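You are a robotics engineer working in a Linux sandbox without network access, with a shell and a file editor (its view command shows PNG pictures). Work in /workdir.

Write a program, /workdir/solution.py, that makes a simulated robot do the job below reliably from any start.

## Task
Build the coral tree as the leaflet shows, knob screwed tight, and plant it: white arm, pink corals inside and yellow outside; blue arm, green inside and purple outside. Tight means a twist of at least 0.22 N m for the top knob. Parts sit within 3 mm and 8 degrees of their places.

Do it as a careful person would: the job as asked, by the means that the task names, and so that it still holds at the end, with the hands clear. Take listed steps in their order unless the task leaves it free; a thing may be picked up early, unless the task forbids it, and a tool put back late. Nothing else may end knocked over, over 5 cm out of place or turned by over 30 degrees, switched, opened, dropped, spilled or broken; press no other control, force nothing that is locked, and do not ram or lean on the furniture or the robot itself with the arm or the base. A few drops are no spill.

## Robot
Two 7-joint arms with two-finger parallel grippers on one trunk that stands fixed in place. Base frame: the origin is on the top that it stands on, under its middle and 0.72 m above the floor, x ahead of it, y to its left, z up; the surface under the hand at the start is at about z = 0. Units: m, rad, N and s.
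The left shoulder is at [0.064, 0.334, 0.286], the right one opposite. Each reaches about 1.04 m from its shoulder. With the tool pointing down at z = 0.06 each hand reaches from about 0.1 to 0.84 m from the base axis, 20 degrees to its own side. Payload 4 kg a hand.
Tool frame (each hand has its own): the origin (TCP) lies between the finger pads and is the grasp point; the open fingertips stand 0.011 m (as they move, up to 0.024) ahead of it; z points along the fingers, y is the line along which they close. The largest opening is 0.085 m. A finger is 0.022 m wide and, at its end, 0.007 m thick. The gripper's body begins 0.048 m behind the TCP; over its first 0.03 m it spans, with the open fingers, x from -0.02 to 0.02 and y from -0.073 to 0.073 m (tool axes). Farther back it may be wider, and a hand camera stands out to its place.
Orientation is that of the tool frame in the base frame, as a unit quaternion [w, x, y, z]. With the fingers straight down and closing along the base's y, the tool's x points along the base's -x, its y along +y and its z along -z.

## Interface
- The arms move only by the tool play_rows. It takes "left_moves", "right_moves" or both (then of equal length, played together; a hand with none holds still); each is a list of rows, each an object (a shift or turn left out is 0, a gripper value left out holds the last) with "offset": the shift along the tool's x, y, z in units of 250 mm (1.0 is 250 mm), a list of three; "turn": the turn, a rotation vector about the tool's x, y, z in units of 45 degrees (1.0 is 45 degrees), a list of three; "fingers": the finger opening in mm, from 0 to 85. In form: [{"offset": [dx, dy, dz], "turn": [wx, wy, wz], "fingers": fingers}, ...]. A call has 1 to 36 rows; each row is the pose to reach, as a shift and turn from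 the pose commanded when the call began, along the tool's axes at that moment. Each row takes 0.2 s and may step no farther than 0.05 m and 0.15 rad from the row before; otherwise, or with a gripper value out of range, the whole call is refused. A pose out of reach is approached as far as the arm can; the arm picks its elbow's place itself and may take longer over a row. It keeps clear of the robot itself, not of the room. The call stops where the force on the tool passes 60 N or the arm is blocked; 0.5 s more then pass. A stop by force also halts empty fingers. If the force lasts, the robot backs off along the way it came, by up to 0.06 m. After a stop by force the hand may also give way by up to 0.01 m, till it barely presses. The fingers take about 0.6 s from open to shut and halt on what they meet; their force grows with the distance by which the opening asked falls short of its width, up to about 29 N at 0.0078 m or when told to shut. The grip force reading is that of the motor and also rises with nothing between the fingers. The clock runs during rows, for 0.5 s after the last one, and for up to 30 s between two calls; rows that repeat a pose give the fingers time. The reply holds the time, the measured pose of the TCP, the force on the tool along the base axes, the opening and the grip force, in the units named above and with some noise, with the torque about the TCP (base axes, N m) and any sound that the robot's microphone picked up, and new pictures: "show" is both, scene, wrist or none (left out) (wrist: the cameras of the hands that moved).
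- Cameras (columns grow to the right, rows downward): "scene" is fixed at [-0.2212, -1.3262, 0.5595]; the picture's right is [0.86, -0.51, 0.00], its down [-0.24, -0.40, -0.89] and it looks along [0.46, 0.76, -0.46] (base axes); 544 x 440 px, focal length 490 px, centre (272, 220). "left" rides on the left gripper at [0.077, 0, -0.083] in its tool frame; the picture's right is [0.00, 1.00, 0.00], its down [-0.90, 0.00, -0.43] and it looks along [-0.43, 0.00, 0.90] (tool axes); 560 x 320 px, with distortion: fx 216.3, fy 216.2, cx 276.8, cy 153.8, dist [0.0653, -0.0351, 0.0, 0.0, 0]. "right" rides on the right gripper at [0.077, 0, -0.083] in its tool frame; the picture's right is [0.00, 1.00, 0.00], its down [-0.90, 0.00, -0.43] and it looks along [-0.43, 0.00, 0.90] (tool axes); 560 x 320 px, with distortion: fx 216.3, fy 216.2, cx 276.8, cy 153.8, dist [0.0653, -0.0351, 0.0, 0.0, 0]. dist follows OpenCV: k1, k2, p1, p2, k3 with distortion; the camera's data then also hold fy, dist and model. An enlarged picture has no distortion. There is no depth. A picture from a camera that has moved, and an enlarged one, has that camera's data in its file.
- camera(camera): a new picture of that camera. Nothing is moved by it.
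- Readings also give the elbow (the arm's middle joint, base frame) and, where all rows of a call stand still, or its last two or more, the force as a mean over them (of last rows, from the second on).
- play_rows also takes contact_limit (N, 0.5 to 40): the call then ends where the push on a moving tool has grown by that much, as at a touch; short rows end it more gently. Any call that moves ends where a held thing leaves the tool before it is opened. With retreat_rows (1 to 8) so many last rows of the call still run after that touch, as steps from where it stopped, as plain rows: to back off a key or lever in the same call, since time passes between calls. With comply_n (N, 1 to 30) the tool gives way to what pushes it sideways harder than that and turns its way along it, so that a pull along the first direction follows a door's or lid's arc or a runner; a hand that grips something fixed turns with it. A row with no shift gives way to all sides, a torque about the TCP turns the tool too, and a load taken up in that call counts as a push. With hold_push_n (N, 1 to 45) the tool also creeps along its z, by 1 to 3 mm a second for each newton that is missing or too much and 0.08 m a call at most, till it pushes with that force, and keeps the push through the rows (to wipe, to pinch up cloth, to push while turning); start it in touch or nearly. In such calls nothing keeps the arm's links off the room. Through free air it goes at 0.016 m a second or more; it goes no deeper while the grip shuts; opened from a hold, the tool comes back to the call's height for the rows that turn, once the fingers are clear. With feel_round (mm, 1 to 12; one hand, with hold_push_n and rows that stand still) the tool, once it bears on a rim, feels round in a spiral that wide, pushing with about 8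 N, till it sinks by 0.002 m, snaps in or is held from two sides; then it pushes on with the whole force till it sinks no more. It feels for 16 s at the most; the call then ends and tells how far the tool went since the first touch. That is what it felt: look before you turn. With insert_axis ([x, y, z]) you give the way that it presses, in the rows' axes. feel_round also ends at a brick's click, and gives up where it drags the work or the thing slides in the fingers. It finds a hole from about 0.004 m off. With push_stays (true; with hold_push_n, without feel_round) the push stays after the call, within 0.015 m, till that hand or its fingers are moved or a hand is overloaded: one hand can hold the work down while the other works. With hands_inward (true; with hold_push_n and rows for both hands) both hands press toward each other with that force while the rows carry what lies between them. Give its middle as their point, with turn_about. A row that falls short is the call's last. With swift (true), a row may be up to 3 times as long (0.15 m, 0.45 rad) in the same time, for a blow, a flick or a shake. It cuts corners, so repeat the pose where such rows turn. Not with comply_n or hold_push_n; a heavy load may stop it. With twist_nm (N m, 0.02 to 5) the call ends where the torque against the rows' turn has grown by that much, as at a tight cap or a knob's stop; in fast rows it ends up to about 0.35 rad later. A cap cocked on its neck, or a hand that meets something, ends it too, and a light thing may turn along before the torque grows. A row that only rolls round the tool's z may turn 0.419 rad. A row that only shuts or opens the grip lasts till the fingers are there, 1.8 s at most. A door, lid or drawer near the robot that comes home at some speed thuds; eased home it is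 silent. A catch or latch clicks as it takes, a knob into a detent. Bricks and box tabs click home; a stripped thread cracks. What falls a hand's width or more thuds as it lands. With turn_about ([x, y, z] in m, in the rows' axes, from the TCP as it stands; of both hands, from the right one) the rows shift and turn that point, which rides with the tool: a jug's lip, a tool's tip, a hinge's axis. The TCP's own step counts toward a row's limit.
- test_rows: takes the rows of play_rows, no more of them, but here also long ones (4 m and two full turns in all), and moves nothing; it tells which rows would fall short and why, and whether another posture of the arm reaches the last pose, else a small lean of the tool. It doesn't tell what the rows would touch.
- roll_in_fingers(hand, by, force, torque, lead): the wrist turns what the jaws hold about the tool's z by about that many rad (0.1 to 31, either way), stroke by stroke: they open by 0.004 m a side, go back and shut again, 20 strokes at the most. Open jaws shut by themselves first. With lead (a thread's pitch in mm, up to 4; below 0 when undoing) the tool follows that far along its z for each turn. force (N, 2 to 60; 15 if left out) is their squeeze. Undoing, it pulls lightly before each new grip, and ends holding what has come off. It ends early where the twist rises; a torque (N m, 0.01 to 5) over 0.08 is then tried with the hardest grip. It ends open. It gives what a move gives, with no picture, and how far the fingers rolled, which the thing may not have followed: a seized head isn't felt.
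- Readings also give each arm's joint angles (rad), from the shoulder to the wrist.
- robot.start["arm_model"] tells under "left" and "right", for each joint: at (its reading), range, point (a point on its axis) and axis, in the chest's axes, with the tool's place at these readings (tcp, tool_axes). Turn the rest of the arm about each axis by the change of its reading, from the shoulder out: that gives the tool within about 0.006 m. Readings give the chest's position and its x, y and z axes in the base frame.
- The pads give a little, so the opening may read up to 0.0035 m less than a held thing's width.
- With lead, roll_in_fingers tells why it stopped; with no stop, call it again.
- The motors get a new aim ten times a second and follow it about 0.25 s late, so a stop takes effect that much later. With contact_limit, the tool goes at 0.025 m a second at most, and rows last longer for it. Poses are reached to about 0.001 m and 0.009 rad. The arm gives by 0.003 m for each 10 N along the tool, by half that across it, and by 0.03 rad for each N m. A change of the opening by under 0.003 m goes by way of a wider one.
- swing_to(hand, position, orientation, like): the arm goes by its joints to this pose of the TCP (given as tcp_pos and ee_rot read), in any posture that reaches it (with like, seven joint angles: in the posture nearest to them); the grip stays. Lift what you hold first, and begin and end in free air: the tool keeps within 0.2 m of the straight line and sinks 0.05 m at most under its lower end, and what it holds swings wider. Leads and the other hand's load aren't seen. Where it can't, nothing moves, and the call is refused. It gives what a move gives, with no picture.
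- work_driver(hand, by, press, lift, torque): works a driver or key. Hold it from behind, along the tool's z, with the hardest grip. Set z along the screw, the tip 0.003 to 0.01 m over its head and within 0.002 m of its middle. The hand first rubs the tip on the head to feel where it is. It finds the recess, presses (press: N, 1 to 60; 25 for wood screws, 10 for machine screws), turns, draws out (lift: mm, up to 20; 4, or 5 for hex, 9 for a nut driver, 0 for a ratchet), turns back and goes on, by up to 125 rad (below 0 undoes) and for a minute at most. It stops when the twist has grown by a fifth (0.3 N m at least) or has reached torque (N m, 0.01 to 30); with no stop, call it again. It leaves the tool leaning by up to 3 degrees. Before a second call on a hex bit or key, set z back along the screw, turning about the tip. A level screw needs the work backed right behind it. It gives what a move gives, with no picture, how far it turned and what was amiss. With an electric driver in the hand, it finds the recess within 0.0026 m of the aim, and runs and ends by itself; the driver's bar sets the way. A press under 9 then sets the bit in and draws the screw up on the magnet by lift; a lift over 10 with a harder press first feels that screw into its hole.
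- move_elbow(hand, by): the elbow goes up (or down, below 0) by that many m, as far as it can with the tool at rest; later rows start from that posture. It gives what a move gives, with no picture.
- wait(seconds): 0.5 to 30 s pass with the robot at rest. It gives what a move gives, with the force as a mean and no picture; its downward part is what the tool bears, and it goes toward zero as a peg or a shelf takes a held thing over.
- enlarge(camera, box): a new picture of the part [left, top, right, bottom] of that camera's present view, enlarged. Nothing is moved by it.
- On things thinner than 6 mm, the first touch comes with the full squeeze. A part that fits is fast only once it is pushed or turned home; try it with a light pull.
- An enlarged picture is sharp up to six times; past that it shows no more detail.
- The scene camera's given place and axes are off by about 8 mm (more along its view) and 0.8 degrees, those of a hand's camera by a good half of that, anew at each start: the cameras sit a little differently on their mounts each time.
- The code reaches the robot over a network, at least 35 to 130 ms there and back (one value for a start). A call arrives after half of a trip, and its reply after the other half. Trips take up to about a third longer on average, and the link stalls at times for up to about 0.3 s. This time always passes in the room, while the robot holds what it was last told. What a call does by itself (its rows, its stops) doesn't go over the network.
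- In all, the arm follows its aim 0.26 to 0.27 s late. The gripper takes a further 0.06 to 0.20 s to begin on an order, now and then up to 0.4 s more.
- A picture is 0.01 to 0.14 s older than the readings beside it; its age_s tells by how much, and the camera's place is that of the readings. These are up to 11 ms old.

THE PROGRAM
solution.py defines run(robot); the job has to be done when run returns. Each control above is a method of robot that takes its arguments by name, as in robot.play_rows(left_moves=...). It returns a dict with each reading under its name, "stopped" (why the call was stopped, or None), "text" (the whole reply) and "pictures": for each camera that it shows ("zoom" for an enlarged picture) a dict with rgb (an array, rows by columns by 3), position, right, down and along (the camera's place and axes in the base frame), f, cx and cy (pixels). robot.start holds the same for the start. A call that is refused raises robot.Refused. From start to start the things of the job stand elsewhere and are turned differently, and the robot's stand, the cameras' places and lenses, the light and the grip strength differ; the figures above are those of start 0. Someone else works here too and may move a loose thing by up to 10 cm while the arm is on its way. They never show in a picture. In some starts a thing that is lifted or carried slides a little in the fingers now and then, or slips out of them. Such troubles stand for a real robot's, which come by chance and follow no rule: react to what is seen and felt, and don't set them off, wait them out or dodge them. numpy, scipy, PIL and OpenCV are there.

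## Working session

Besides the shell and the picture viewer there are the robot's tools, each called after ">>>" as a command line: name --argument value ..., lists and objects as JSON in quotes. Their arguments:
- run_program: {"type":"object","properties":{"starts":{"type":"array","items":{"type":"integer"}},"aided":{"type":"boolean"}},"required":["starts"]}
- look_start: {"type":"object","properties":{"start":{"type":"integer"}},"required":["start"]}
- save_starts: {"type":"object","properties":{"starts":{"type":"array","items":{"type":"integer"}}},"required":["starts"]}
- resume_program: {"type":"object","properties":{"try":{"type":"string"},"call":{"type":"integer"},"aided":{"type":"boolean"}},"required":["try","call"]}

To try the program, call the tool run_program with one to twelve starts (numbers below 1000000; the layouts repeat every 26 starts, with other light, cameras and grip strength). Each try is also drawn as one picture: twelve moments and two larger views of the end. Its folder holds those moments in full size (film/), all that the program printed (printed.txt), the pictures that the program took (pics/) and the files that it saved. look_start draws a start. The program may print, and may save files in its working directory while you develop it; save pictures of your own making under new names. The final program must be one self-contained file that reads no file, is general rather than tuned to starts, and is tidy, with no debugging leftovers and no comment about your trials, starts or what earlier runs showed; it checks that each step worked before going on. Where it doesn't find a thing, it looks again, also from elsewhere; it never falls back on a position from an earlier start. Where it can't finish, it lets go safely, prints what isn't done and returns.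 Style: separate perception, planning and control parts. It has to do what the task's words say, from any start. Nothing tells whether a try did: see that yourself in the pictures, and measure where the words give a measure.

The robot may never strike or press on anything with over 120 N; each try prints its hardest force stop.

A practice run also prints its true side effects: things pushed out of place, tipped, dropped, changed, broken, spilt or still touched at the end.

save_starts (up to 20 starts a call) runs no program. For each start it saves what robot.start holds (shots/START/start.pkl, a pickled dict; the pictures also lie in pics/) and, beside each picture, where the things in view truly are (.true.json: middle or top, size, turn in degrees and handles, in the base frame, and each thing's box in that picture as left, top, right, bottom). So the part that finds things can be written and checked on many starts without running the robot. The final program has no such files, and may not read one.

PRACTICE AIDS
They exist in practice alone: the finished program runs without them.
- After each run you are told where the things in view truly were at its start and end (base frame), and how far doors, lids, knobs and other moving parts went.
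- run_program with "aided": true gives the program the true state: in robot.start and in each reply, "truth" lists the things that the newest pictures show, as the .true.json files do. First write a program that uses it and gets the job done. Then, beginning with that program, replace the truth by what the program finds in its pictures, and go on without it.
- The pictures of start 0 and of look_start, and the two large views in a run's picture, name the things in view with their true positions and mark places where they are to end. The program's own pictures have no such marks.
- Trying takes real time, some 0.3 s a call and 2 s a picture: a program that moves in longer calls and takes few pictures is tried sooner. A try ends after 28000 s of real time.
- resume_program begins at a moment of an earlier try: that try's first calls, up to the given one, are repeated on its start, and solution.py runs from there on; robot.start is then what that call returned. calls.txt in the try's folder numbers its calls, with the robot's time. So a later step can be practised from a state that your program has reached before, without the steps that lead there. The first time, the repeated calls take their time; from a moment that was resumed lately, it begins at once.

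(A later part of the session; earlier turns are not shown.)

```bash
cd /workdir && cat src/3_perception.py
```

```text
# ======================================================================================
# Perception
# ======================================================================================

# For each cue: its weights on red, green and blue, and the relative step at a clear edge.
CUES = {
    "white": ((0.33, 0.34, 0.33), 0.22),
    "dark": ((-0.33, -0.34, -0.33), 0.45),
    "slate": ((-1, 0, 1), 0.14),
    "blue": ((-1, 0, 1), 0.5),
    "warm": ((1, 0, -1), 0.5),
    "yellow": ((0.5, 0.5, -1), 0.4),
    "orange": ((1, -0.7, -0.3), 0.5),
    "pink": ((0.8, -1, 0.2), 0.25),
    "green": ((-0.5, 1, -0.5), 0.25),
    "purple": ((0.4, -1, 0.6), 0.25),
}


class Camera:
    """What has been learnt of a hand's camera: its true seat on its mount, and its colour cast."""

    def __init__(self):
        self.error = np.zeros(6)
        self.gains = None
        self.is_calibrated = False


class View:
    """An undistorted picture of a hand's camera."""

    def __init__(self, picture, camera, tool, hand_solids):
        self.camera, self.tool, self.hand_solids = camera, tool, hand_solids
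        self.raw = picture["rgb"]
        self.given = camera_place(picture)
        self.focal, self.centre = picture["f"], np.array([picture["cx"], picture["cy"]]) - 0.5
        self.size = np.array(self.raw.shape[1::-1])
        self._images = {}
        self.refresh()

    def refresh(self):
        """Takes over the camera's newest calibration."""
        self.pose = self.given @ twist(self.camera.error)
        self.eye = self.pose[:3, 3]
        self.rgb = self.raw.astype(np.float32) * (1 if self.camera.gains is None else self.camera.gains)
        self._images.clear()

    def balance(self):
        """Sets the camera's gains so that the table in this wide view is grey."""
        self.camera.gains = self.table_colour().mean() / self.table_colour()
        self.refresh()

    def project(self, points, pose=None):
        pose = self.pose if pose is None else pose
        local = (points - pose[:3, 3]) @ pose[:3, :3]
        return self.centre + self.focal * local[..., :2] / np.maximum(local[..., 2:], 1e-3)

    def scale(self, point):
        """Pixels for each metre at that point."""
        return self.focal / max((point - self.eye) @ self.pose[:3, 2], 0.02)

    def contains(self, pixels, border=3):
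        return ((pixels >= border) & (pixels < self.size - 1 - border)).all(-1)

    def cue(self, name, blur=0.7):
        key = (name, round(blur, 1))
        if key not in self._images:
            self._images[key] = cv2.GaussianBlur(self.rgb @ np.float32(CUES[name][0]), (0, 0), key[1])
        return self._images[key]

    def steps(self, name, blur):
        """The cue's gradient, scaled so that a clear edge has a length of one."""
        key = (name, round(blur, 1), "steps")
        if key not in self._images:
            cue = self.cue(name, blur)
            gradient = np.dstack([cv2.Sobel(cue, -1, 1, 0), cv2.Sobel(cue, -1, 0, 1)]) / 8
            gain = 2.2 * np.hypot(blur, 1.0) / CUES[name][1] / (self.cue("white", blur) + 15)
            self._images[key] = (gradient * gain[..., None]).astype(np.float32)
        return self._images[key]

    def mask(self, solids):
        """The pixels that these solids cover."""
        mask = np.zeros(self.raw.shape[:2], np.uint8)
        for solid in solids:
            corners = solid.corners()
            if ((corners - self.eye) @ self.pose[:3, 2]).min() > 0.005:
                cv2.fillConvexPoly(mask, cv2.convexHull(self.project(corners).astype(np.int32)), 1)
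        return mask > 0

    def table_colour(self):
        """The commonest colour that is not dark, which is that of the table in a wide view."""
        if "table" not in self._images:
            pixels = self.rgb[~self.mask(self.hand_solids)][::7]
            light = pixels.mean(1)
            low, high = np.percentile(light, (40, 80))
            self._images["table"] = np.median(pixels[(light >= low) & (light <= high)], axis=0)
        return self._images["table"]

    def likeness(self, colour):
        """For each pixel, from 0 to 1, how well it goes with that colour."""
        def ramp(value, low, high):
            return np.clip((value - low) / (high - low), 0, 1)

        def over(a, b):
            return (a - b) / (a + b + 12)

        if colour in self._images:
            return self._images[colour]
        r, g, b = cv2.split(self.rgb)
        light = (r + g + b) / self.table_colour().sum()
        rules = {
            "white": lambda: ramp(light, 0.3, 1.3) * ramp(abs(over(r, b)), 0.3, 0.15),
            "dark": lambda: ramp(light, 0.52, 0.2),
            "slate": lambda: ramp(over(b, r), 0.04, 0.1) * ramp(over(b, r), 0.4, 0.3) * ramp(light, 0.2, 0.35),
            "blue": lambda: ramp(over(b, r), 0.25, 0.4) * ramp(over(g, r), 0.05, 0.15),
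            "yellow": lambda: ramp(over(g, b), 0.16, 0.3) * ramp(over(r, g), 0.3, 0.2) * ramp(over(r, g), -0.06, 0),
            "orange": lambda: ramp(over(r, g), 0.2, 0.35) * ramp(over(g, b), 0.0, 0.12),
            "pink": lambda: ramp(over(r, g), 0.08, 0.16) * ramp(over(b, g), 0.0, 0.05) * ramp(over(r, b), -0.03, 0.03),
            "green": lambda: ramp(over(g, r), 0.04, 0.1) * ramp(over(g, b), 0.04, 0.12),
            "purple": lambda: ramp(over(b, g), 0.18, 0.3) * ramp(over(r, g), 0.02, 0.08) * ramp(over(b, r), 0.05, 0.15),
        }
        return self._images.setdefault(colour, rules[colour]().astype(np.float32))


def camera_place(picture):
    axes = np.array([picture["right"], picture["down"], picture["along"]]).T
    return frame(picture["position"], Rotation.from_matrix(axes).as_matrix())


def sample(image, pixels):
    """The image's values at a two-dimensional array of pixel positions."""
    return cv2.remap(image, pixels.astype(np.float32), None, cv2.INTER_LINEAR, borderMode=cv2.BORDER_REPLICATE)


def outline(view, kind, pose, blockers, count=160):
    """Points on the kind's contours that the view would show, in the kind's frame.

    Gives the points, their inward normals in the picture, their contours' numbers, and the share in sight.
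    """
    eye = apply(inverse(pose), view.eye)
    loops = []
    for number, contour in enumerate(kind.contours):
        sight = eye - contour.corners.mean(0)
        if contour.facing is None or sight @ contour.facing > 0.15 * np.linalg.norm(sight):
            pixels = view.project(apply(pose, contour.corners))
            order = cv2.convexHull(pixels.astype(np.float32), returnPoints=False)[:, 0]
            order = np.r_[order, order[0]]
            along = np.r_[0, np.cumsum(np.linalg.norm(np.diff(pixels[order], axis=0), axis=1) + 1e-9)]
            loops.append((number, contour.corners[order], pixels[order], along))
    density = count / max(sum(math.sqrt(loop[3][-1]) for loop in loops), 1)
    points, normals, numbers = [np.zeros((0, 3))], [np.zeros((0, 2))], [np.zeros(0, int)]
    for number, corners, pixels, along in loops:
        n = int(np.clip(along[-1] / np.clip(math.sqrt(along[-1]) / density, 1.5, 10), 8, 600))
        at = (np.arange(n) + 0.5) * along[-1] / n
        side = np.searchsorted(along, at) - 1
        length = np.diff(along)[side, None]
        points.append(corners[side] + (corners[side + 1] - corners[side]) * (at - along[side])[:, None] / length)
        normals.append((pixels[side + 1] - pixels[side])[:, ::-1] * (-1, 1) / length)
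        numbers.append(np.full(n, number))
    points, normals, numbers = map(np.concatenate, (points, normals, numbers))
    placed = apply(pose, points)
    seen = view.contains(view.project(placed))
    seen[seen] = ~hidden(view.eye, placed[seen], view.hand_solids + list(blockers), 0.0015)
    return points[seen], normals[seen], numbers[seen], seen.mean() if len(seen) else 0.0


@dataclass(eq=False)
class Edges:
    """Edges found in a view, each with the point of the kind's contours that it belongs to."""
    view: View
    points: np.ndarray
    normals: np.ndarray
    numbers: np.ndarray
    pixels: np.ndarray
    strength: np.ndarray
    trust: np.ndarray       # low where a dark thing meets its own shadow
    in_sight: float

    def misses(self, pose, camera_pose=None):
        """By how many pixels each point lies inside its edge."""
        return ((self.view.project(apply(pose, self.points), camera_pose) - self.pixels) * self.normals).sum(1)


def find_edges(view, kind, pose, blockers, reach):
    """Looks across each contour, `reach` to either side, for the step in the contour's cue."""
    points, normals, numbers, in_sight = outline(view, kind, pose, blockers)
    pixels = view.project(apply(pose, points))
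    strength = np.zeros(len(points))
    span = max(2.0, reach * view.scale(apply(pose, kind.middle)))
    offsets = np.arange(-np.ceil(span) - 2.5, np.ceil(span) + 2.6, 0.5)
    for number in np.unique(numbers):
        cues, mine = kind.contours[number].cues.split(), numbers == number
        lines = pixels[mine, None] + normals[mine, None] * offsets[:, None]
        aside = normals[mine, None, ::-1] * (1.2, -1.2)
        profiles = np.array([sum(sample(view.cue(cue), lines + k * aside) for k in (-1, 0, 1)) / 3 / CUES[cue][1]
                             for cue in cues])
        light = sample(view.cue("white"), lines)[:, 5:-5]
        slope = profiles[..., 6:-2] - profiles[..., 2:-6]
        before, here, after = slope[..., :-2], slope[..., 1:-1], slope[..., 2:]
        contrast = (profiles[..., 10:] - profiles[..., :-10]) / (light + 15)
        contrast = np.where((here >= before) & (here > after) & (here > 0), contrast, 0)
        best = np.argmax(contrast.max(0) * np.exp(-(offsets[5:-5] / span) ** 2), axis=1)
        each = np.arange(len(best))
        at = (contrast.argmax(0)[each, best], each, best)
        fine = 0.25 * (after[at] - before[at]) / np.maximum(2 * here[at] - before[at] - after[at], 1e-6)
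        pixels[mine] += normals[mine] * (offsets[5:-5][best] + np.clip(fine, -0.25, 0.25))[:, None]
        strength[mine] = np.clip((contrast[at] - 0.2) / 0.6, 0, 1)
    at_foot = apply(pose, points)[:, 2] < min(kind.solids[0].moved(pose).low[2], PLATE_TOP) + 0.002
    return Edges(view, points, normals, numbers, pixels, strength,
                 strength * np.where(at_foot & (kind.colour == "dark"), 0.05, 1), in_sight)


@dataclass(eq=False)
class Sighting:
    pose: np.ndarray
    quality: float          # the share of the contours in sight that lies on edges
    edges: list

    @property
    def in_sight(self):
        return max(e.in_sight for e in self.edges)


PLANAR, TURNING = (0.02, 0.02, 0, 0, 0, 0.5), (0, 0, 0, 0, 0, 0.05)


def refine(views, kind, pose, blockers=(), plane=None, freedom=PLANAR, reaches=(0.003, 0.0015, 0.001)):
    """Fits the kind's contours to the edges near them.

    `freedom` tells how far the thing may shift along and turn about the axes of `plane`, by default the table's.
    """
    plane = frame(apply(pose, kind.middle)) if plane is None else plane
    moves = np.diag(freedom)[np.nonzero(freedom)]
    local = inverse(plane) @ pose
    amounts = np.zeros(len(moves))
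    scales = [view.scale(plane[:3, 3]) for view in views]
    tolerances = [max(0.7, 0.0003 * scale) for scale in scales]
    for reach in reaches:
        edges = [find_edges(view, kind, pose, blockers, reach) for view in views]
        trust = np.concatenate([e.trust for e in edges])

        def misses(values):
            moved = plane @ twist(values @ moves) @ local
            return np.concatenate([e.misses(moved) / t for e, t in zip(edges, tolerances)])

        for softness in (reach / 0.0007, 1.5, 1.0):
            now = misses(amounts)
            slopes = np.array([(misses(amounts + d) - now) / 1e-3 for d in np.eye(len(moves)) * 1e-3])
            weighted = slopes * trust / (1 + (now / softness) ** 2)
            amounts -= np.linalg.solve(weighted @ slopes.T + 10 * np.eye(len(moves)), weighted @ now + 10 * amounts)
        pose = plane @ twist(amounts @ moves) @ local
    strength = np.concatenate([e.strength for e in edges])
    quality = np.mean(strength * np.exp(-(misses(amounts) / 2) ** 2)) if len(strength) >= 12 else 0.0
    return Sighting(pose, float(quality), edges)


def search(view, kind, pose, spread, turns, blockers=(), plane=None):
    """The pose that suits the view best among shifts of up to `spread` in the plane and those turns in it."""
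    plane = frame(apply(pose, kind.middle)) if plane is None else plane
    scale = view.scale(plane[:3, 3])
    step = max(spread / 8, 0.001, 1.2 / scale)
    line = np.arange(-np.ceil(spread / step), np.ceil(spread / step) + 1) * step
    shifts = np.array(list(itertools.product(line, line))) @ plane[:3, :2].T
    best = (-np.inf, pose)
    for by in turns:
        turned = plane @ turn(Z * by) @ inverse(plane) @ pose
        points, normals, numbers, _ = outline(view, kind, turned, blockers, 80)
        total = np.zeros(len(shifts))
        for number in np.unique(numbers):
            mine = numbers == number
            pixels = view.project(apply(turned, points[mine]) + shifts[:, None])
            steps = np.array([sample(view.steps(cue, max(0.7, 0.45 * step * scale)), pixels)
                              for cue in kind.contours[number].cues.split()])
            across = (steps * normals[mine]).sum(-1)
            along = abs(steps[..., 0] * normals[mine, 1] - steps[..., 1] * normals[mine, 0])
            total += (np.tanh(np.maximum(across - 0.5 * along, 0).max(0) * 0.8) * view.contains(pixels)).sum(1)
        score = total / (len(points) + 5) - 0.02 * np.linalg.norm(shifts, axis=1) / spread
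        if score.max() > best[0]:
            best = (score.max(), frame(shifts[score.argmax()]) @ turned)
    return best[1]


def turns_within(kind, limit):
    """Turns of up to `limit` to either side, close enough to each other for a search."""
    n = int(np.ceil(limit / min(0.003 / kind.radius, 0.12)))
    return sorted(np.linspace(-limit, limit, 2 * n + 1), key=abs)


def locate(view, kind, pose, blockers=(), spread=0.010, swivel=0.1, plane=None):
    """Finds a thing that is near that pose."""
    rough = search(view, kind, pose, spread, turns_within(kind, swivel), blockers, plane)
    return refine([view], kind, rough, blockers, plane)


def between_pads(kind, in_hand):
    """A pose in the tool frame as the shut pads leave it: centred between them and square to them."""
    closing = in_hand[1, :3]
    across = closing * (1, 1, 0) if kind.is_round else np.round(closing)
    across = in_hand[:3, :3] @ across / np.linalg.norm(across)
    squared = turn(np.cross(across, Y)) @ in_hand
    return shift(y=-apply(squared, kind.middle)[1]) @ squared


def locate_held(view, kind, in_hand):
    """Finds a held thing, which may have slid along the pads."""
    pads = view.tool @ frame(0.014 * Z, np.transpose([Z, X, Y]))
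    return locate(view, close_up(kind), view.tool @ in_hand, spread=0.008, swivel=0.3, plane=pads)


def colour_share(view, kind, pose, blockers=()):
    """How well the pixels just within the kind's outline go with its colour."""
    points, normals, numbers, _ = outline(view, kind, pose, blockers)
    own = np.array([c.cues.startswith(kind.colour) and not c.is_hole for c in kind.contours])[numbers]
    if not own.any():
        return 0.0
    pixels = view.project(apply(pose, points[own])) + normals[own] * 0.0023 * view.scale(apply(pose, kind.middle))
    return float(sample(view.likeness(kind.colour), pixels[None]).mean())


def by_colour(seen, kind, blockers):
    """The sighting, rated down if its colour is not that of the kind."""
    share = np.mean([colour_share(edges.view, kind, seen.pose, blockers) for edges in seen.edges])
    return replace(seen, quality=seen.quality * min(1.0, share / 0.55))


def table_map(view, image, height, cell, blockers=()):
    """The image as seen from straight above, for things of that height: (map, where it is valid, cell places)."""
    xs = np.arange(-0.12, 0.66, cell)
    ys = view.eye[1] + np.arange(-0.66, 0.66, cell)
    places = np.dstack(np.meshgrid(xs, ys) + (np.full((len(ys), len(xs)), height),))
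    pixels = view.project(places)
    valid = view.contains(pixels) & (sample(view.mask(view.hand_solids + list(blockers)).astype(np.float32), pixels) == 0)
    left, top, width, rows = cv2.boundingRect(valid.astype(np.uint8))
    part = np.s_[top:top + max(rows, 1), left:left + max(width, 1)]
    return sample(image, pixels[part]), valid[part], places[part]


def stencil(kind, pose, cell):
    """A filter that answers to the kind's colour within its outline from above, and not around it or in its holes."""
    half = int((kind.radius + 0.012) / cell)
    body, holes = np.zeros((2, 2 * half + 1, 2 * half + 1), np.uint8)
    for contour in kind.contours:
        if contour.is_hole or contour.cues == kind.colour:
            corners = (apply(pose, contour.corners) - apply(pose, kind.middle))[:, :2] / cell + half
            cv2.fillConvexPoly(holes if contour.is_hole else body,
                               cv2.convexHull(np.round(corners * 16).astype(np.int32)), 1, shift=4)
    holes = cv2.erode(holes, np.ones((2, 2), np.uint8)) * (kind.colour != "dark")
    around = cv2.dilate(body, np.ones((2 * int(0.008 / cell) + 1,) * 2, np.uint8)) - body
    face = body * (1 - holes)
    hole_weight = 0.6 if holes.sum() > 4 else 0.0
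    return (face / face.sum() - hole_weight * holes / max(holes.sum(), 1)
            - (1 - hole_weight) * around / around.sum()).astype(np.float32)


def detect(view, kind, blockers=(), rest=np.eye(4), most=5):
    """Sightings of the kind anywhere in a wide view, lying on the table in the pose `rest` turned about z."""
    cell = 0.002 if kind.radius < 0.05 else 0.004
    middle = apply(rest, kind.middle)
    height = kind.solids[0].moved(rest).high[2] if kind.contours[0].facing is not None else middle[2]
    likeness, valid, places = table_map(view, view.likeness(kind.colour), height, cell, blockers)
    if valid.sum() < 100:
        return []
    likeness = np.where(valid, likeness, np.median(likeness[valid]))
    period = 2 * np.pi / (kind.fits or 24) if rest[2, 2] > 0.99 else 2 * np.pi
    yaws = np.linspace(0, period, int(np.ceil(period / min(0.012 / kind.radius, 0.27))), endpoint=False)
    answers = np.array([cv2.filter2D(likeness, -1, stencil(kind, turn(Z * yaw) @ rest, cell),
                                     borderType=cv2.BORDER_REPLICATE) for yaw in yaws])
    best = answers.max(0) * valid
    sightings = []
    for _ in range(most):
        at = np.unravel_index(best.argmax(), best.shape)
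        if best[at] < 0.15:
            break
        best[np.linalg.norm(places - places[at], axis=2) < max(0.02, kind.size[1] / 2)] = 0
        pose = on_table(*places[at][:2], yaws[answers[:, at[0], at[1]].argmax()]) @ shift(*-middle[:2]) @ rest
        swivel = period / 2 if kind.radius < 0.05 and kind.fits else period / len(yaws)
        seen = by_colour(locate(view, kind, pose, blockers, 0.004 + 2 * cell, swivel), kind, blockers)
        seen.quality *= min(1.0, seen.in_sight / 0.7)
        sightings.append(seen)
    return sorted(sightings, key=lambda s: -s.quality)


def fit_camera(camera, groups, known=None):
    """Finds the camera's seat on its mount. Each group holds one thing's sightings; gives the things' poses.

    `known` holds their poses as another camera has measured them.
    """
    starts = known or [max(group, key=lambda s: s.quality).pose for group in groups]
    expected = np.r_[0.004, 0.004, 0.008, 0.008, 0.008, 0.008,
                     np.tile((2e-5, 2e-5, 2e-4, 0.0003) if known else (1, 1, 1, 0.0003), len(groups))]

    def poses_of(values):
        return [pose @ on_table(*own[:3]) for pose, own in zip(starts, values[6:].reshape(-1, 4))]

    def misses(values):
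        seat, rows = twist(values[:6]), []
        for group, pose, swell in zip(groups, poses_of(values), values[9::4]):
            for sighting in group:
                edges = sighting.edges[0]
                off = edges.misses(pose, edges.view.given @ seat) / edges.view.scale(pose[:3, 3]) + swell
                rows.append(off[edges.trust > 0.6])
        return np.concatenate(rows)

    guess = np.r_[camera.error, np.zeros(4 * len(groups))]
    best = least_squares(lambda values: np.r_[misses(values) / 0.0004, values / expected], guess,
                         loss="soft_l1", x_scale=1e-3, max_nfev=40).x
    camera.error = best[:6]
    return poses_of(best)
```

```bash
cd /workdir && cat src/4_scene.py src/6_control.py
```

```text
def find_leaflet(views, stand):
    """The middle of the leaflet's foot. It leans back behind the stand, where the views agree on its print."""
    across, up = np.meshgrid(np.arange(-0.36, 0.36, 0.003), np.arange(0.01, 0.14, 0.003))
    face = np.dstack([up * math.cos(LEAFLET_SLOPE), across, up * math.sin(LEAFLET_SLOPE)])
    prints = [(view.cue("white", 1.5) - view.cue("white", 6)) * ~view.mask(view.hand_solids) for view in views]
    window = np.ones(round(LEAFLET_WIDTH / 0.003))
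    best = (-math.inf, None)
    for x, yaw in itertools.product(np.arange(0.07, 0.34, 0.005), np.arange(-12, 13, 2) * DEGREE):
        foot = on_table(stand[0, 3] + x, stand[1, 3], yaw)
        pixels = [view.project(apply(foot, face)) for view in views]
        patches = np.array([sample(image, at) * view.contains(at) for view, image, at in zip(views, prints, pixels)])
        agreement = (patches.sum(0) ** 2 - (patches ** 2).sum(0)).sum(0)
        score = np.convolve(agreement, window, "same")
        if score.max() > best[0]:
            best = (score.max(), foot @ shift(y=across[0, score > 0.98 * score.max()].mean() if score.max() > 0 else 0))
    return best[1]


def leaning_wall(foot, width):
    """A thick wall that rises from the y axis of this frame and leans back toward its x, like a leaflet."""
    run = UNKNOWN_HEIGHT / math.tan(LEAFLET_SLOPE)
    face = block((0, 0.15), (-width / 2, width / 2), (0, UNKNOWN_HEIGHT / math.sin(LEAFLET_SLOPE)))
    back = block((run, 1.0), (-width / 2, width / 2), (0, UNKNOWN_HEIGHT))
    return [face.moved(foot @ turn(Y * (np.pi / 2 - LEAFLET_SLOPE))), back.moved(foot)]


LANDMARKS = (STAND, BLUE_ARM, WHITE_ARM, TAG, KNOB, TRAY)
UNKNOWN_HEIGHT = 0.3        # what stands on parts of the table that have not been looked at may be this tall
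SURROUNDINGS = [block((-1, 1), (-2, 2), (-0.1, 0)), block((0.72, 1), (-2, 2), (0, 1.5))]    # table, and beyond it


@dataclass(eq=False)
class Thing:
    kind: Kind
    pose: np.ndarray
    base: "Thing" = None        # what it sits on, if not on the table
    state: str = "loose"        # or "held", "lost" or "fitted"

    @property
    def stands(self):
        """Whether it rests at a known place."""
        return self.state in ("loose", "fitted") and (self.base is None or self.base.stands)

    @property
    def root(self):
        """The lowest thing of the stack that it belongs to."""
        return self.base.root if self.base else self

    @property
    def solids(self):
        return [solid.moved(self.pose) for solid in self.kind.solids]

    @property
    def middle(self):
        return apply(self.pose, self.kind.middle)

    def lose(self):
        self.state, self.base = "lost", None


class Scene:
    """What is known of the things on the table."""

    def __init__(self, fixtures):
        self.things = []
        self.fixtures = fixtures
        self.leaflet = []
        self.span = ()          # the stretch of y in which the table is known to hold nothing but the kit
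        self.unknown = [block((-0.3, 1), (-2, 2), (0, UNKNOWN_HEIGHT))]

    def all(self, kind, state=None):
        return [thing for thing in self.things if thing.kind is kind and state in (None, thing.state)]

    def missing(self):
        return [kind for kind in dict.fromkeys(KIT) if len(self.all(kind)) < KIT.count(kind)]

    def lost(self):
        return [thing for thing in self.things if thing.state == "lost"]

    def standing(self, without=()):
        return [thing for thing in self.things if thing.stands and thing not in without]

    def lying_about(self, without=()):
        """The parts that lie on the table by themselves."""
        return [thing for thing in self.standing(without) if thing.base is None and thing.kind not in (STAND, TRAY)]

    def obstacles(self, without=()):
        solids = SURROUNDINGS + TRUNK + self.leaflet + self.unknown
        for thing in self.standing(without):
            solids += [solid.grown(0.002) for solid in thing.solids] if thing in self.lying_about() else thing.solids
        return solids

    def blockers(self, thing=None):
        """What may hide the thing from a camera."""
        floor = thing.solids[0].low[2] + 0.003 if thing else 0.0
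        others = [other for other in self.things if other is not thing and (other.stands or other.state == "held")]
        solids = self.fixtures + self.leaflet + [solid for other in others for solid in other.solids]
        return [solid for solid in solids if solid.high[2] > floor]

    def move(self, thing, pose):
        """Notes a thing's new pose; what sits on it goes along."""
        change = pose @ inverse(thing.pose)
        thing.pose = pose
        for other in self.things:
            if other.base is thing:
                self.move(other, change @ other.pose)

    @contextmanager
    def supposing(self, poses):
        """For the time being, takes these things to be at those poses."""
        before = {thing: thing.pose for thing in poses}
        for thing in poses:
            thing.pose = poses[thing]
        yield
        for thing in poses:
            thing.pose = before[thing]

    def sight(self, views, thing, spread=0.012, swivel=0.15):
        """The best fit of the thing at or near its noted pose, rated by edges and colour."""
        kind, blockers = thing.kind, self.blockers(thing)
        rough = search(views[0], kind, thing.pose, spread, turns_within(kind, swivel * bool(kind.fits)), blockers)
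        there, near = (by_colour(refine(views, kind, pose, blockers), kind, blockers) for pose in (thing.pose, rough))
        return near if near.quality > there.quality + 0.1 else there

    def update(self, views, thing):
        """Corrects the thing's pose if it shows clearly. Gives whether it shows at all."""
        seen = self.sight(views, thing)
        if seen.quality > 0.6:
            self.move(thing, seen.pose)
        return seen.quality > 0.42 and distance(seen.pose, thing.pose) < 0.003

    def follow(self, view, thing):
        """Leans the thing's pose toward what a glimpse of it shows. Gives False if the two disagree."""
        seen = self.sight([view], thing, 0.008, 0.0)
        agrees = seen.quality > 0.4 and distance(seen.pose, thing.pose) < 0.0025
        if agrees and seen.quality > 0.78:
            self.move(thing, thing.pose @ twist(0.4 * step_between(thing.pose, seen.pose)))
        return agrees or seen.in_sight < 0.2

    def update_by_hole(self, view, base, place):
        """Shifts the base to where the view shows its hole for a peg. Gives False if the hole is not there."""
        seen = locate(view, peg_hole(base.kind.colour), base.pose @ place, self.blockers(base), 0.01, 0.0)
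        if seen.quality > 0.75 and seen.in_sight > 0.6:
            self.move(base.root, frame((seen.pose - base.pose @ place)[:3, 3]) @ base.root.pose)
        return seen.quality > 0.6 or seen.in_sight < 0.6

    def is_at_hand(self, view, thing):
        """Whether the thing lies between the open fingers, as far as the view can tell."""
        seen = locate(view, close_up(thing.kind), thing.pose, self.blockers(thing), 0.003, 0.0)
        return seen.quality > 0.3 or seen.in_sight < 0.25

    def lacks(self, views, coral):
        """Whether the coral's place is in sight and its colour does not show there."""
        shares, weights = crown_shares(views, [coral.pose], self.blockers(coral))
        return weights[0] > 0.01 and shares[0, CORALS.index(coral.kind)] < 0.05

    def review(self, views):
        """Updates the things that views from above ought to show plainly, and notes those that are gone."""
        for thing in self.standing():
            blockers, least = self.blockers(thing), 0.3 if thing.kind is STAND else 0.5
            plain = [view for view in views if (view.eye - thing.middle)[2] > 0.85 * np.linalg.norm(view.eye - thing.middle)
                     and outline(view, thing.kind, thing.pose, blockers)[3] > least]
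            if not (plain and thing.stands):
                continue
            if thing.kind.peg:
                if self.lacks(plain, thing):
                    thing.lose()
            elif thing.base and thing.kind in ARMS:
                self.move(thing, refine(plain, thing.kind, thing.pose, blockers, None, TURNING, (0.007, 0.003, 0.0015)).pose)
            elif not thing.base and not self.update(plain, thing):
                thing.lose()

    def candidates(self, views, kind, rest=np.eye(4)):
        """Sightings of the kind where nothing else is known to be, judged in all views; best first."""
        blockers, found = self.blockers(), []
        sightings = [seen for view in views for seen in detect(view, kind, blockers, rest) if seen.quality > 0.35]
        for seen in sorted(sightings, key=lambda s: -s.quality):
            if all(distance(seen.pose, other.pose) > 0.015 for other in found):
                showing = [view for view in views if outline(view, kind, seen.pose, blockers)[3] > 0.8 * seen.in_sight]
                seen = by_colour(refine(showing or [seen.edges[0].view], kind, seen.pose, blockers), kind, blockers)
                seen.quality *= min(1.0, seen.in_sight / 0.7)
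                if kind is TRAY:
                    planted = sum(len(self.all(coral, "fitted")) for coral in CORALS)
                    shares = np.sort(coral_shares(views, seen.pose).max(1))[min(planted, 7):]
                    seen.quality *= 0.5 + min(0.9, 2 * shares.mean())
                if kind not in LANDMARKS and any(solid.gap(seen.pose[:3, 3]) < 0.01 for solid in self.unknown):
                    seen.quality *= 0.7
                found.append(seen)
        return sorted(found, key=lambda s: -s.quality)

    def discover(self, views, kinds, least=0.56):
        """Adds the things of these kinds that are still missing and show clearly in the views."""
        for kind in kinds:
            for seen in self.candidates(views, kind) if kind in self.missing() else ():
                if seen.quality > least and kind in self.missing() and all(
                        distance(seen.pose, twin.pose) > 0.9 * kind.size[1] for twin in self.all(kind)):
                    self.things.append(Thing(kind, seen.pose))

    def read_tray(self, views):
        """Notes which coral stands in which hole of the tray."""
        tray = self.all(TRAY)[0]
        _, kinds = linear_sum_assignment(np.tile(coral_shares(views, tray.pose), 2), maximize=True)
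        self.things = [thing for thing in self.things if thing.kind not in CORALS]
        self.things += [Thing(CORALS[k % 4], tray.pose @ hole, tray) for k, hole in zip(kinds, TRAY_HOLES)]

    def calibrate(self, views, is_first=True):
        """Calibrates the camera that took these views on the well-marked things that several of them show.

        The first camera also measures these things; the second one is fitted to that.
        """
        for spread in (0.025, 0.006):
            groups = {}
            for thing in self.standing():
                if thing.kind in LANDMARKS:
                    blockers = self.blockers(thing)
                    group = [locate(view, thing.kind, thing.pose, blockers, spread, 0.03) for view in views
                             if outline(view, thing.kind, thing.pose, blockers)[3] > 0.5]
                    groups[thing] = [seen for seen in group if seen.quality > 0.5]
            groups = {thing: group for thing, group in groups.items() if len(group) > 1}
            if not groups:
                return False
            poses = fit_camera(views[0].camera, list(groups.values()), None if is_first else [thing.pose for thing in groups])
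            for thing, pose in zip(groups, poses) if is_first else ():
                self.move(thing, pose)
            for view in views:
                view.refresh()
        return True

    def note_leaflet(self, views):
        """Walls in the leaflet, and all that lies farther back than its top edge."""
        foot = find_leaflet(views, self.all(STAND)[0].pose)
        behind = block((foot[0, 3] + 0.18, 2), (-2, 2), (0, UNKNOWN_HEIGHT + 0.03))
        self.leaflet = leaning_wall(foot, LEAFLET_WIDTH + 0.04) + [behind]

    def free_holes(self, tray, coral):
        others = self.standing([tray, coral])
        return [hole for hole in TRAY_HOLES if all(distance(tray.pose @ hole, other.pose) > 0.03 for other in others)]

    def fence(self):
        """Takes the table between the outermost things of the kit as known, and walls in the rest."""
        ys = [y for thing in self.standing() for solid in thing.solids for y in (solid.low[1], solid.high[1])]
        ys += self.span
        self.span = (min(ys), max(ys))
        self.unknown = (leaning_wall(on_table(0.3, min(ys) - 0.04, -np.pi / 2), 1.2)
                        + leaning_wall(on_table(0.3, max(ys) + 0.04, np.pi / 2), 1.2))


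def crown_shares(views, poses, blockers=()):
    """For corals at these poses: how much of each coral's colour shows at their crowns, and how well they are seen."""
    points = np.array([apply(pose, ball((0, 0, 0.022), 0.008)) for pose in poses])
    total, weights = np.zeros((len(points), len(CORALS))), np.full(len(points), 1e-6)
    for view in views:
        pixels, sights = view.project(points), view.eye - points.mean(1)
        weight = (sights[:, 2] / np.linalg.norm(sights, axis=1)) ** 6 * view.contains(pixels).all(1)
        weight *= ~hidden(view.eye, points.mean(1), view.hand_solids + list(blockers), 0.003)
        total += np.transpose([sample(view.likeness(kind.colour), pixels).mean(1) * weight for kind in CORALS])
        weights += weight
    return total / weights[:, None], weights


def coral_shares(views, tray):
    """For each hole of a tray at that pose, how much of each coral's colour shows above it."""
    return crown_shares(views, tray @ TRAY_HOLES)[0]

# ======================================================================================
# Control
# ======================================================================================

ROW_TIME, MOST_ROWS, WIDE_OPEN = 0.2, 36, 0.085
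CAREFUL, CREEPING = 0.025, 0.01     # speeds where a touch is possible, and where it is likely
SLIDE = 0.012                       # a load may have slid down by this much in the fingers


class Mishap(Exception):
    """Something did not go as planned; the step may be tried again."""


class Arm:
    """One arm with its hand and camera.

    The place that comes with a picture is truer than the joints' reading of the tool, so the poses
    that go in and out are corrected by the difference last seen between the two.
    """

    def __init__(self, robot, side):
        start = robot.start
        self.robot, self.side = robot, side
        self.kinematics = Kinematics(start["arm_model"][side],
                                     frame(start["chest position"], np.transpose(start["chest axes"])))
        self.camera, self.lens = Camera(), start["pictures"][side]
        self.load = self.in_hand = None
        self.is_parked = False
        self.bias = np.zeros(6)
        self.read(start)
        self.aim = self.reading

    @property
    def price(self):
        """What it costs to bring this arm to work."""
        return 1.0 * self.is_parked + 1.0 * (not self.camera.is_calibrated)

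    @property
    def pose(self):
        return self.biased(self.reading, self.bias)

    @staticmethod
    def biased(pose, bias):
        return frame(pose[:3, 3] + bias[:3], (turn(bias[3:]) @ pose)[:3, :3])

    def read(self, reply):
        def value(name):
            return np.array(reply[f"{self.side}_{name}"], float)

        self.reading = frame(value("tcp_pos"), Rotation.from_quat(np.roll(value("ee_rot"), -1)).as_matrix())
        self.joints, self.torque, self.opening = value("joint angles"), value("torque"), float(value("opening"))
        if self.load:
            self.load.pose = self.pose @ self.in_hand
        return reply["stopped"]

    def check_grip(self, stopped):
        """Notes the load as lost if the fingers close on nothing."""
        if self.load and (self.opening < self.load.kind.size[1] - 0.005 or "left the tool" in (stopped or "")):
            thing, self.load = self.load, None
            thing.lose()
            self.set_fingers(thing.kind.size[1] + RELEASE)
            raise Mishap(f"the {thing.kind.name} has slipped out of the fingers")

    def play(self, steps, opening=None, **options):
        """Plays rows, each a shift and rotation vector from the present aim. Gives why they stopped, or None."""
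        rows = [{"offset": list(step[:3] / 0.25), "turn": list(step[3:] / (45 * DEGREE))} for step in steps]
        if opening is not None:
            rows = [{**row, "fingers": 1000 * min(opening, WIDE_OPEN)} for row in rows]
        stopped = self.read(self.robot.play_rows(**{self.side + "_moves": rows}, **options))
        done, whole = step_between(self.aim, self.reading), steps[-1]
        weights = whole * (1, 1, 1, 0.01, 0.01, 0.01)
        self.aim = self.aim @ twist(whole * (done @ weights / (whole @ weights + 1e-12) if stopped else 1))
        if distance(self.aim, self.reading) > 0.006 or angle(self.aim, self.reading) > 0.05:
            stopped = stopped or "the arm fell short"
        if stopped and "on the row's line" not in stopped:
            self.aim = self.reading
        self.check_grip(stopped)
        return stopped

    def move(self, goal, speed=0.2, **options):
        """Goes straight to the goal and eases in. Gives why it stopped on the way, or None."""
        while True:
            step = step_between(self.aim, self.biased(goal, -self.bias))
            n = math.ceil(max(np.linalg.norm(step[:3]) / (speed * ROW_TIME), np.linalg.norm(step[3:]) / 0.13, 1))
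            shares = np.r_[np.arange(1, n), [n - 0.3] * bool(speed > 0.03), n] / n
            stopped = self.play([step * share for share in shares[:MOST_ROWS]], **options)
            if stopped or len(shares) <= MOST_ROWS:
                return stopped

    def go(self, goal, speed=0.2):
        """A straight move through free air."""
        stopped = self.move(goal, speed)
        if stopped:
            raise Mishap(stopped)

    def swing(self, posture):
        """Goes to that posture by the joints. Gives whether the robot found a way."""
        aim = self.biased(self.kinematics.forward(posture)[2], -self.bias)
        quaternion = np.roll(Rotation.from_matrix(aim[:3, :3]).as_quat(), 1)
        try:
            stopped = self.read(self.robot.swing_to(hand=self.side, position=list(aim[:3, 3]), orientation=list(quaternion),
                                                    like=list(posture)))
        except self.robot.Refused:
            return False
        self.aim = self.reading if stopped else aim
        self.check_grip(stopped)
        if stopped:
            raise Mishap(stopped)
        return True

    def swing_in_stages(self, posture):
        """Like swing, but divides a swing that the robot will not make in one."""
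        return self.swing(posture) or all(self.swing(stage) for stage in np.linspace(self.joints, posture, 4)[1:])

    def feel(self):
        """Presses the load on the rim that it has met and feels round for the way in."""
        self.play([np.zeros(6)] * 2, hold_push_n=8, feel_round=4, insert_axis=list(-self.aim[2, :3]))
        self.aim = frame(self.reading[:3, 3], self.aim[:3, :3])

    def insert(self, goal, depth):
        """Lowers the load to the goal, through an opening `depth` above it.

        Gives whether it is in, and whether it had to feel its way, which may drag the work along.
        """
        def gap():
            return self.pose[2, 3] - goal[2, 3]

        home, has_felt = min(0.6 * depth or SLIDE, SLIDE), False
        for _ in range(3):
            for height, speed in ((depth + SLIDE, CAREFUL), (depth - 0.026, CREEPING), (SLIDE, CAREFUL), (0.0003, CREEPING)):
                if 0 < height < gap() and self.move(shift(z=height) @ goal, speed, contact_limit=8):
                    break
            before = gap()
            if not home < before < depth + SLIDE:
                break
            self.feel()
            goal, has_felt = frame((*self.pose[:2, 3], goal[2, 3]), goal[:3, :3]), True
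            if not home < gap() < before - 0.002:
                break
        return gap() < home, has_felt

    def rise(self, by):
        """Goes straight up, gently at first."""
        start = self.biased(self.aim, self.bias)
        self.move(shift(z=0.02) @ start, 0.05)
        self.move(shift(z=max(by, 0.02)) @ start, 0.15)

    def put_down(self):
        """Lowers the load on to whatever is under it and lets go."""
        thing = self.load
        self.move(shift(z=-min(solid.low[2] for solid in thing.solids)) @ self.pose, CAREFUL, contact_limit=3)
        self.load = None
        thing.lose()
        self.set_fingers(self.opening + RELEASE)
        self.rise(0.08)

    def screw_tight(self, torque):
        """Turns what is between the fingers down its thread. Gives whether it then withstands that torque."""
        rolled = 0.0
        for _ in range(8):
            reply = self.robot.roll_in_fingers(hand=self.side, by=31, lead=1000 * THREAD_PITCH, torque=torque)
            stopped = self.read(reply)
            self.aim, rolled = self.reading, rolled + reply["fingers rolled"]
            if stopped and (self.withstands(torque) or self.withstands(torque)):
                return rolled > 2 * np.pi * 0.6 * THREAD_LENGTH / THREAD_PITCH
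        return False

    def withstands(self, torque):
        """Grips hard, turns a little and lets go. Gives whether the twist grew by that torque."""
        opening = self.opening
        self.set_fingers(0.0)
        stopped = self.play([np.r_[0, 0, 0, 0, 0, 0.003 * k] for k in range(1, 25)], twist_nm=torque)
        self.set_fingers(opening)
        return "torque" in (stopped or "")

    def set_fingers(self, opening):
        self.play([np.zeros(6)], opening)

    def photograph(self, points=None):
        """A view that is enlarged to show these points; without any, the widest view."""
        height, width = self.lens["rgb"].shape[:2]
        size = np.array([width, height])
        low, high = np.zeros(2), size
        if points is not None:
            local = apply(inverse(self.pose @ CAMERA_MOUNT @ twist(self.camera.error)), points)
            pixels = (self.lens["cx"], self.lens["cy"]) + self.lens["f"] * local[:, :2] / np.maximum(local[:, 2:], 0.01)
            pixels = np.clip(pixels, 0, size)
            half = size * max(min(1.2 * (np.ptp(pixels, axis=0) / size).max(), 1), 0.3) / 2
            middle = np.clip((pixels.min(0) + pixels.max(0)) / 2, half, size - half)
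            low, high = middle - half, middle + half
        picture = self.robot.enlarge(camera=self.side, box=[round(edge) for edge in (*low, *high)])["pictures"]["zoom"]
        tool = camera_place(picture) @ inverse(CAMERA_MOUNT)
        self.bias = np.r_[tool[:3, 3] - self.reading[:3, 3], rotation_vector(tool @ inverse(self.reading))]
        fingers, knuckles, _ = hand_shape(self.opening)
        own = [solid.moved(tool) for solid in fingers + knuckles] + self.kinematics.links(self.joints)[1:4]
        return View(picture, self.camera, tool, own)
```

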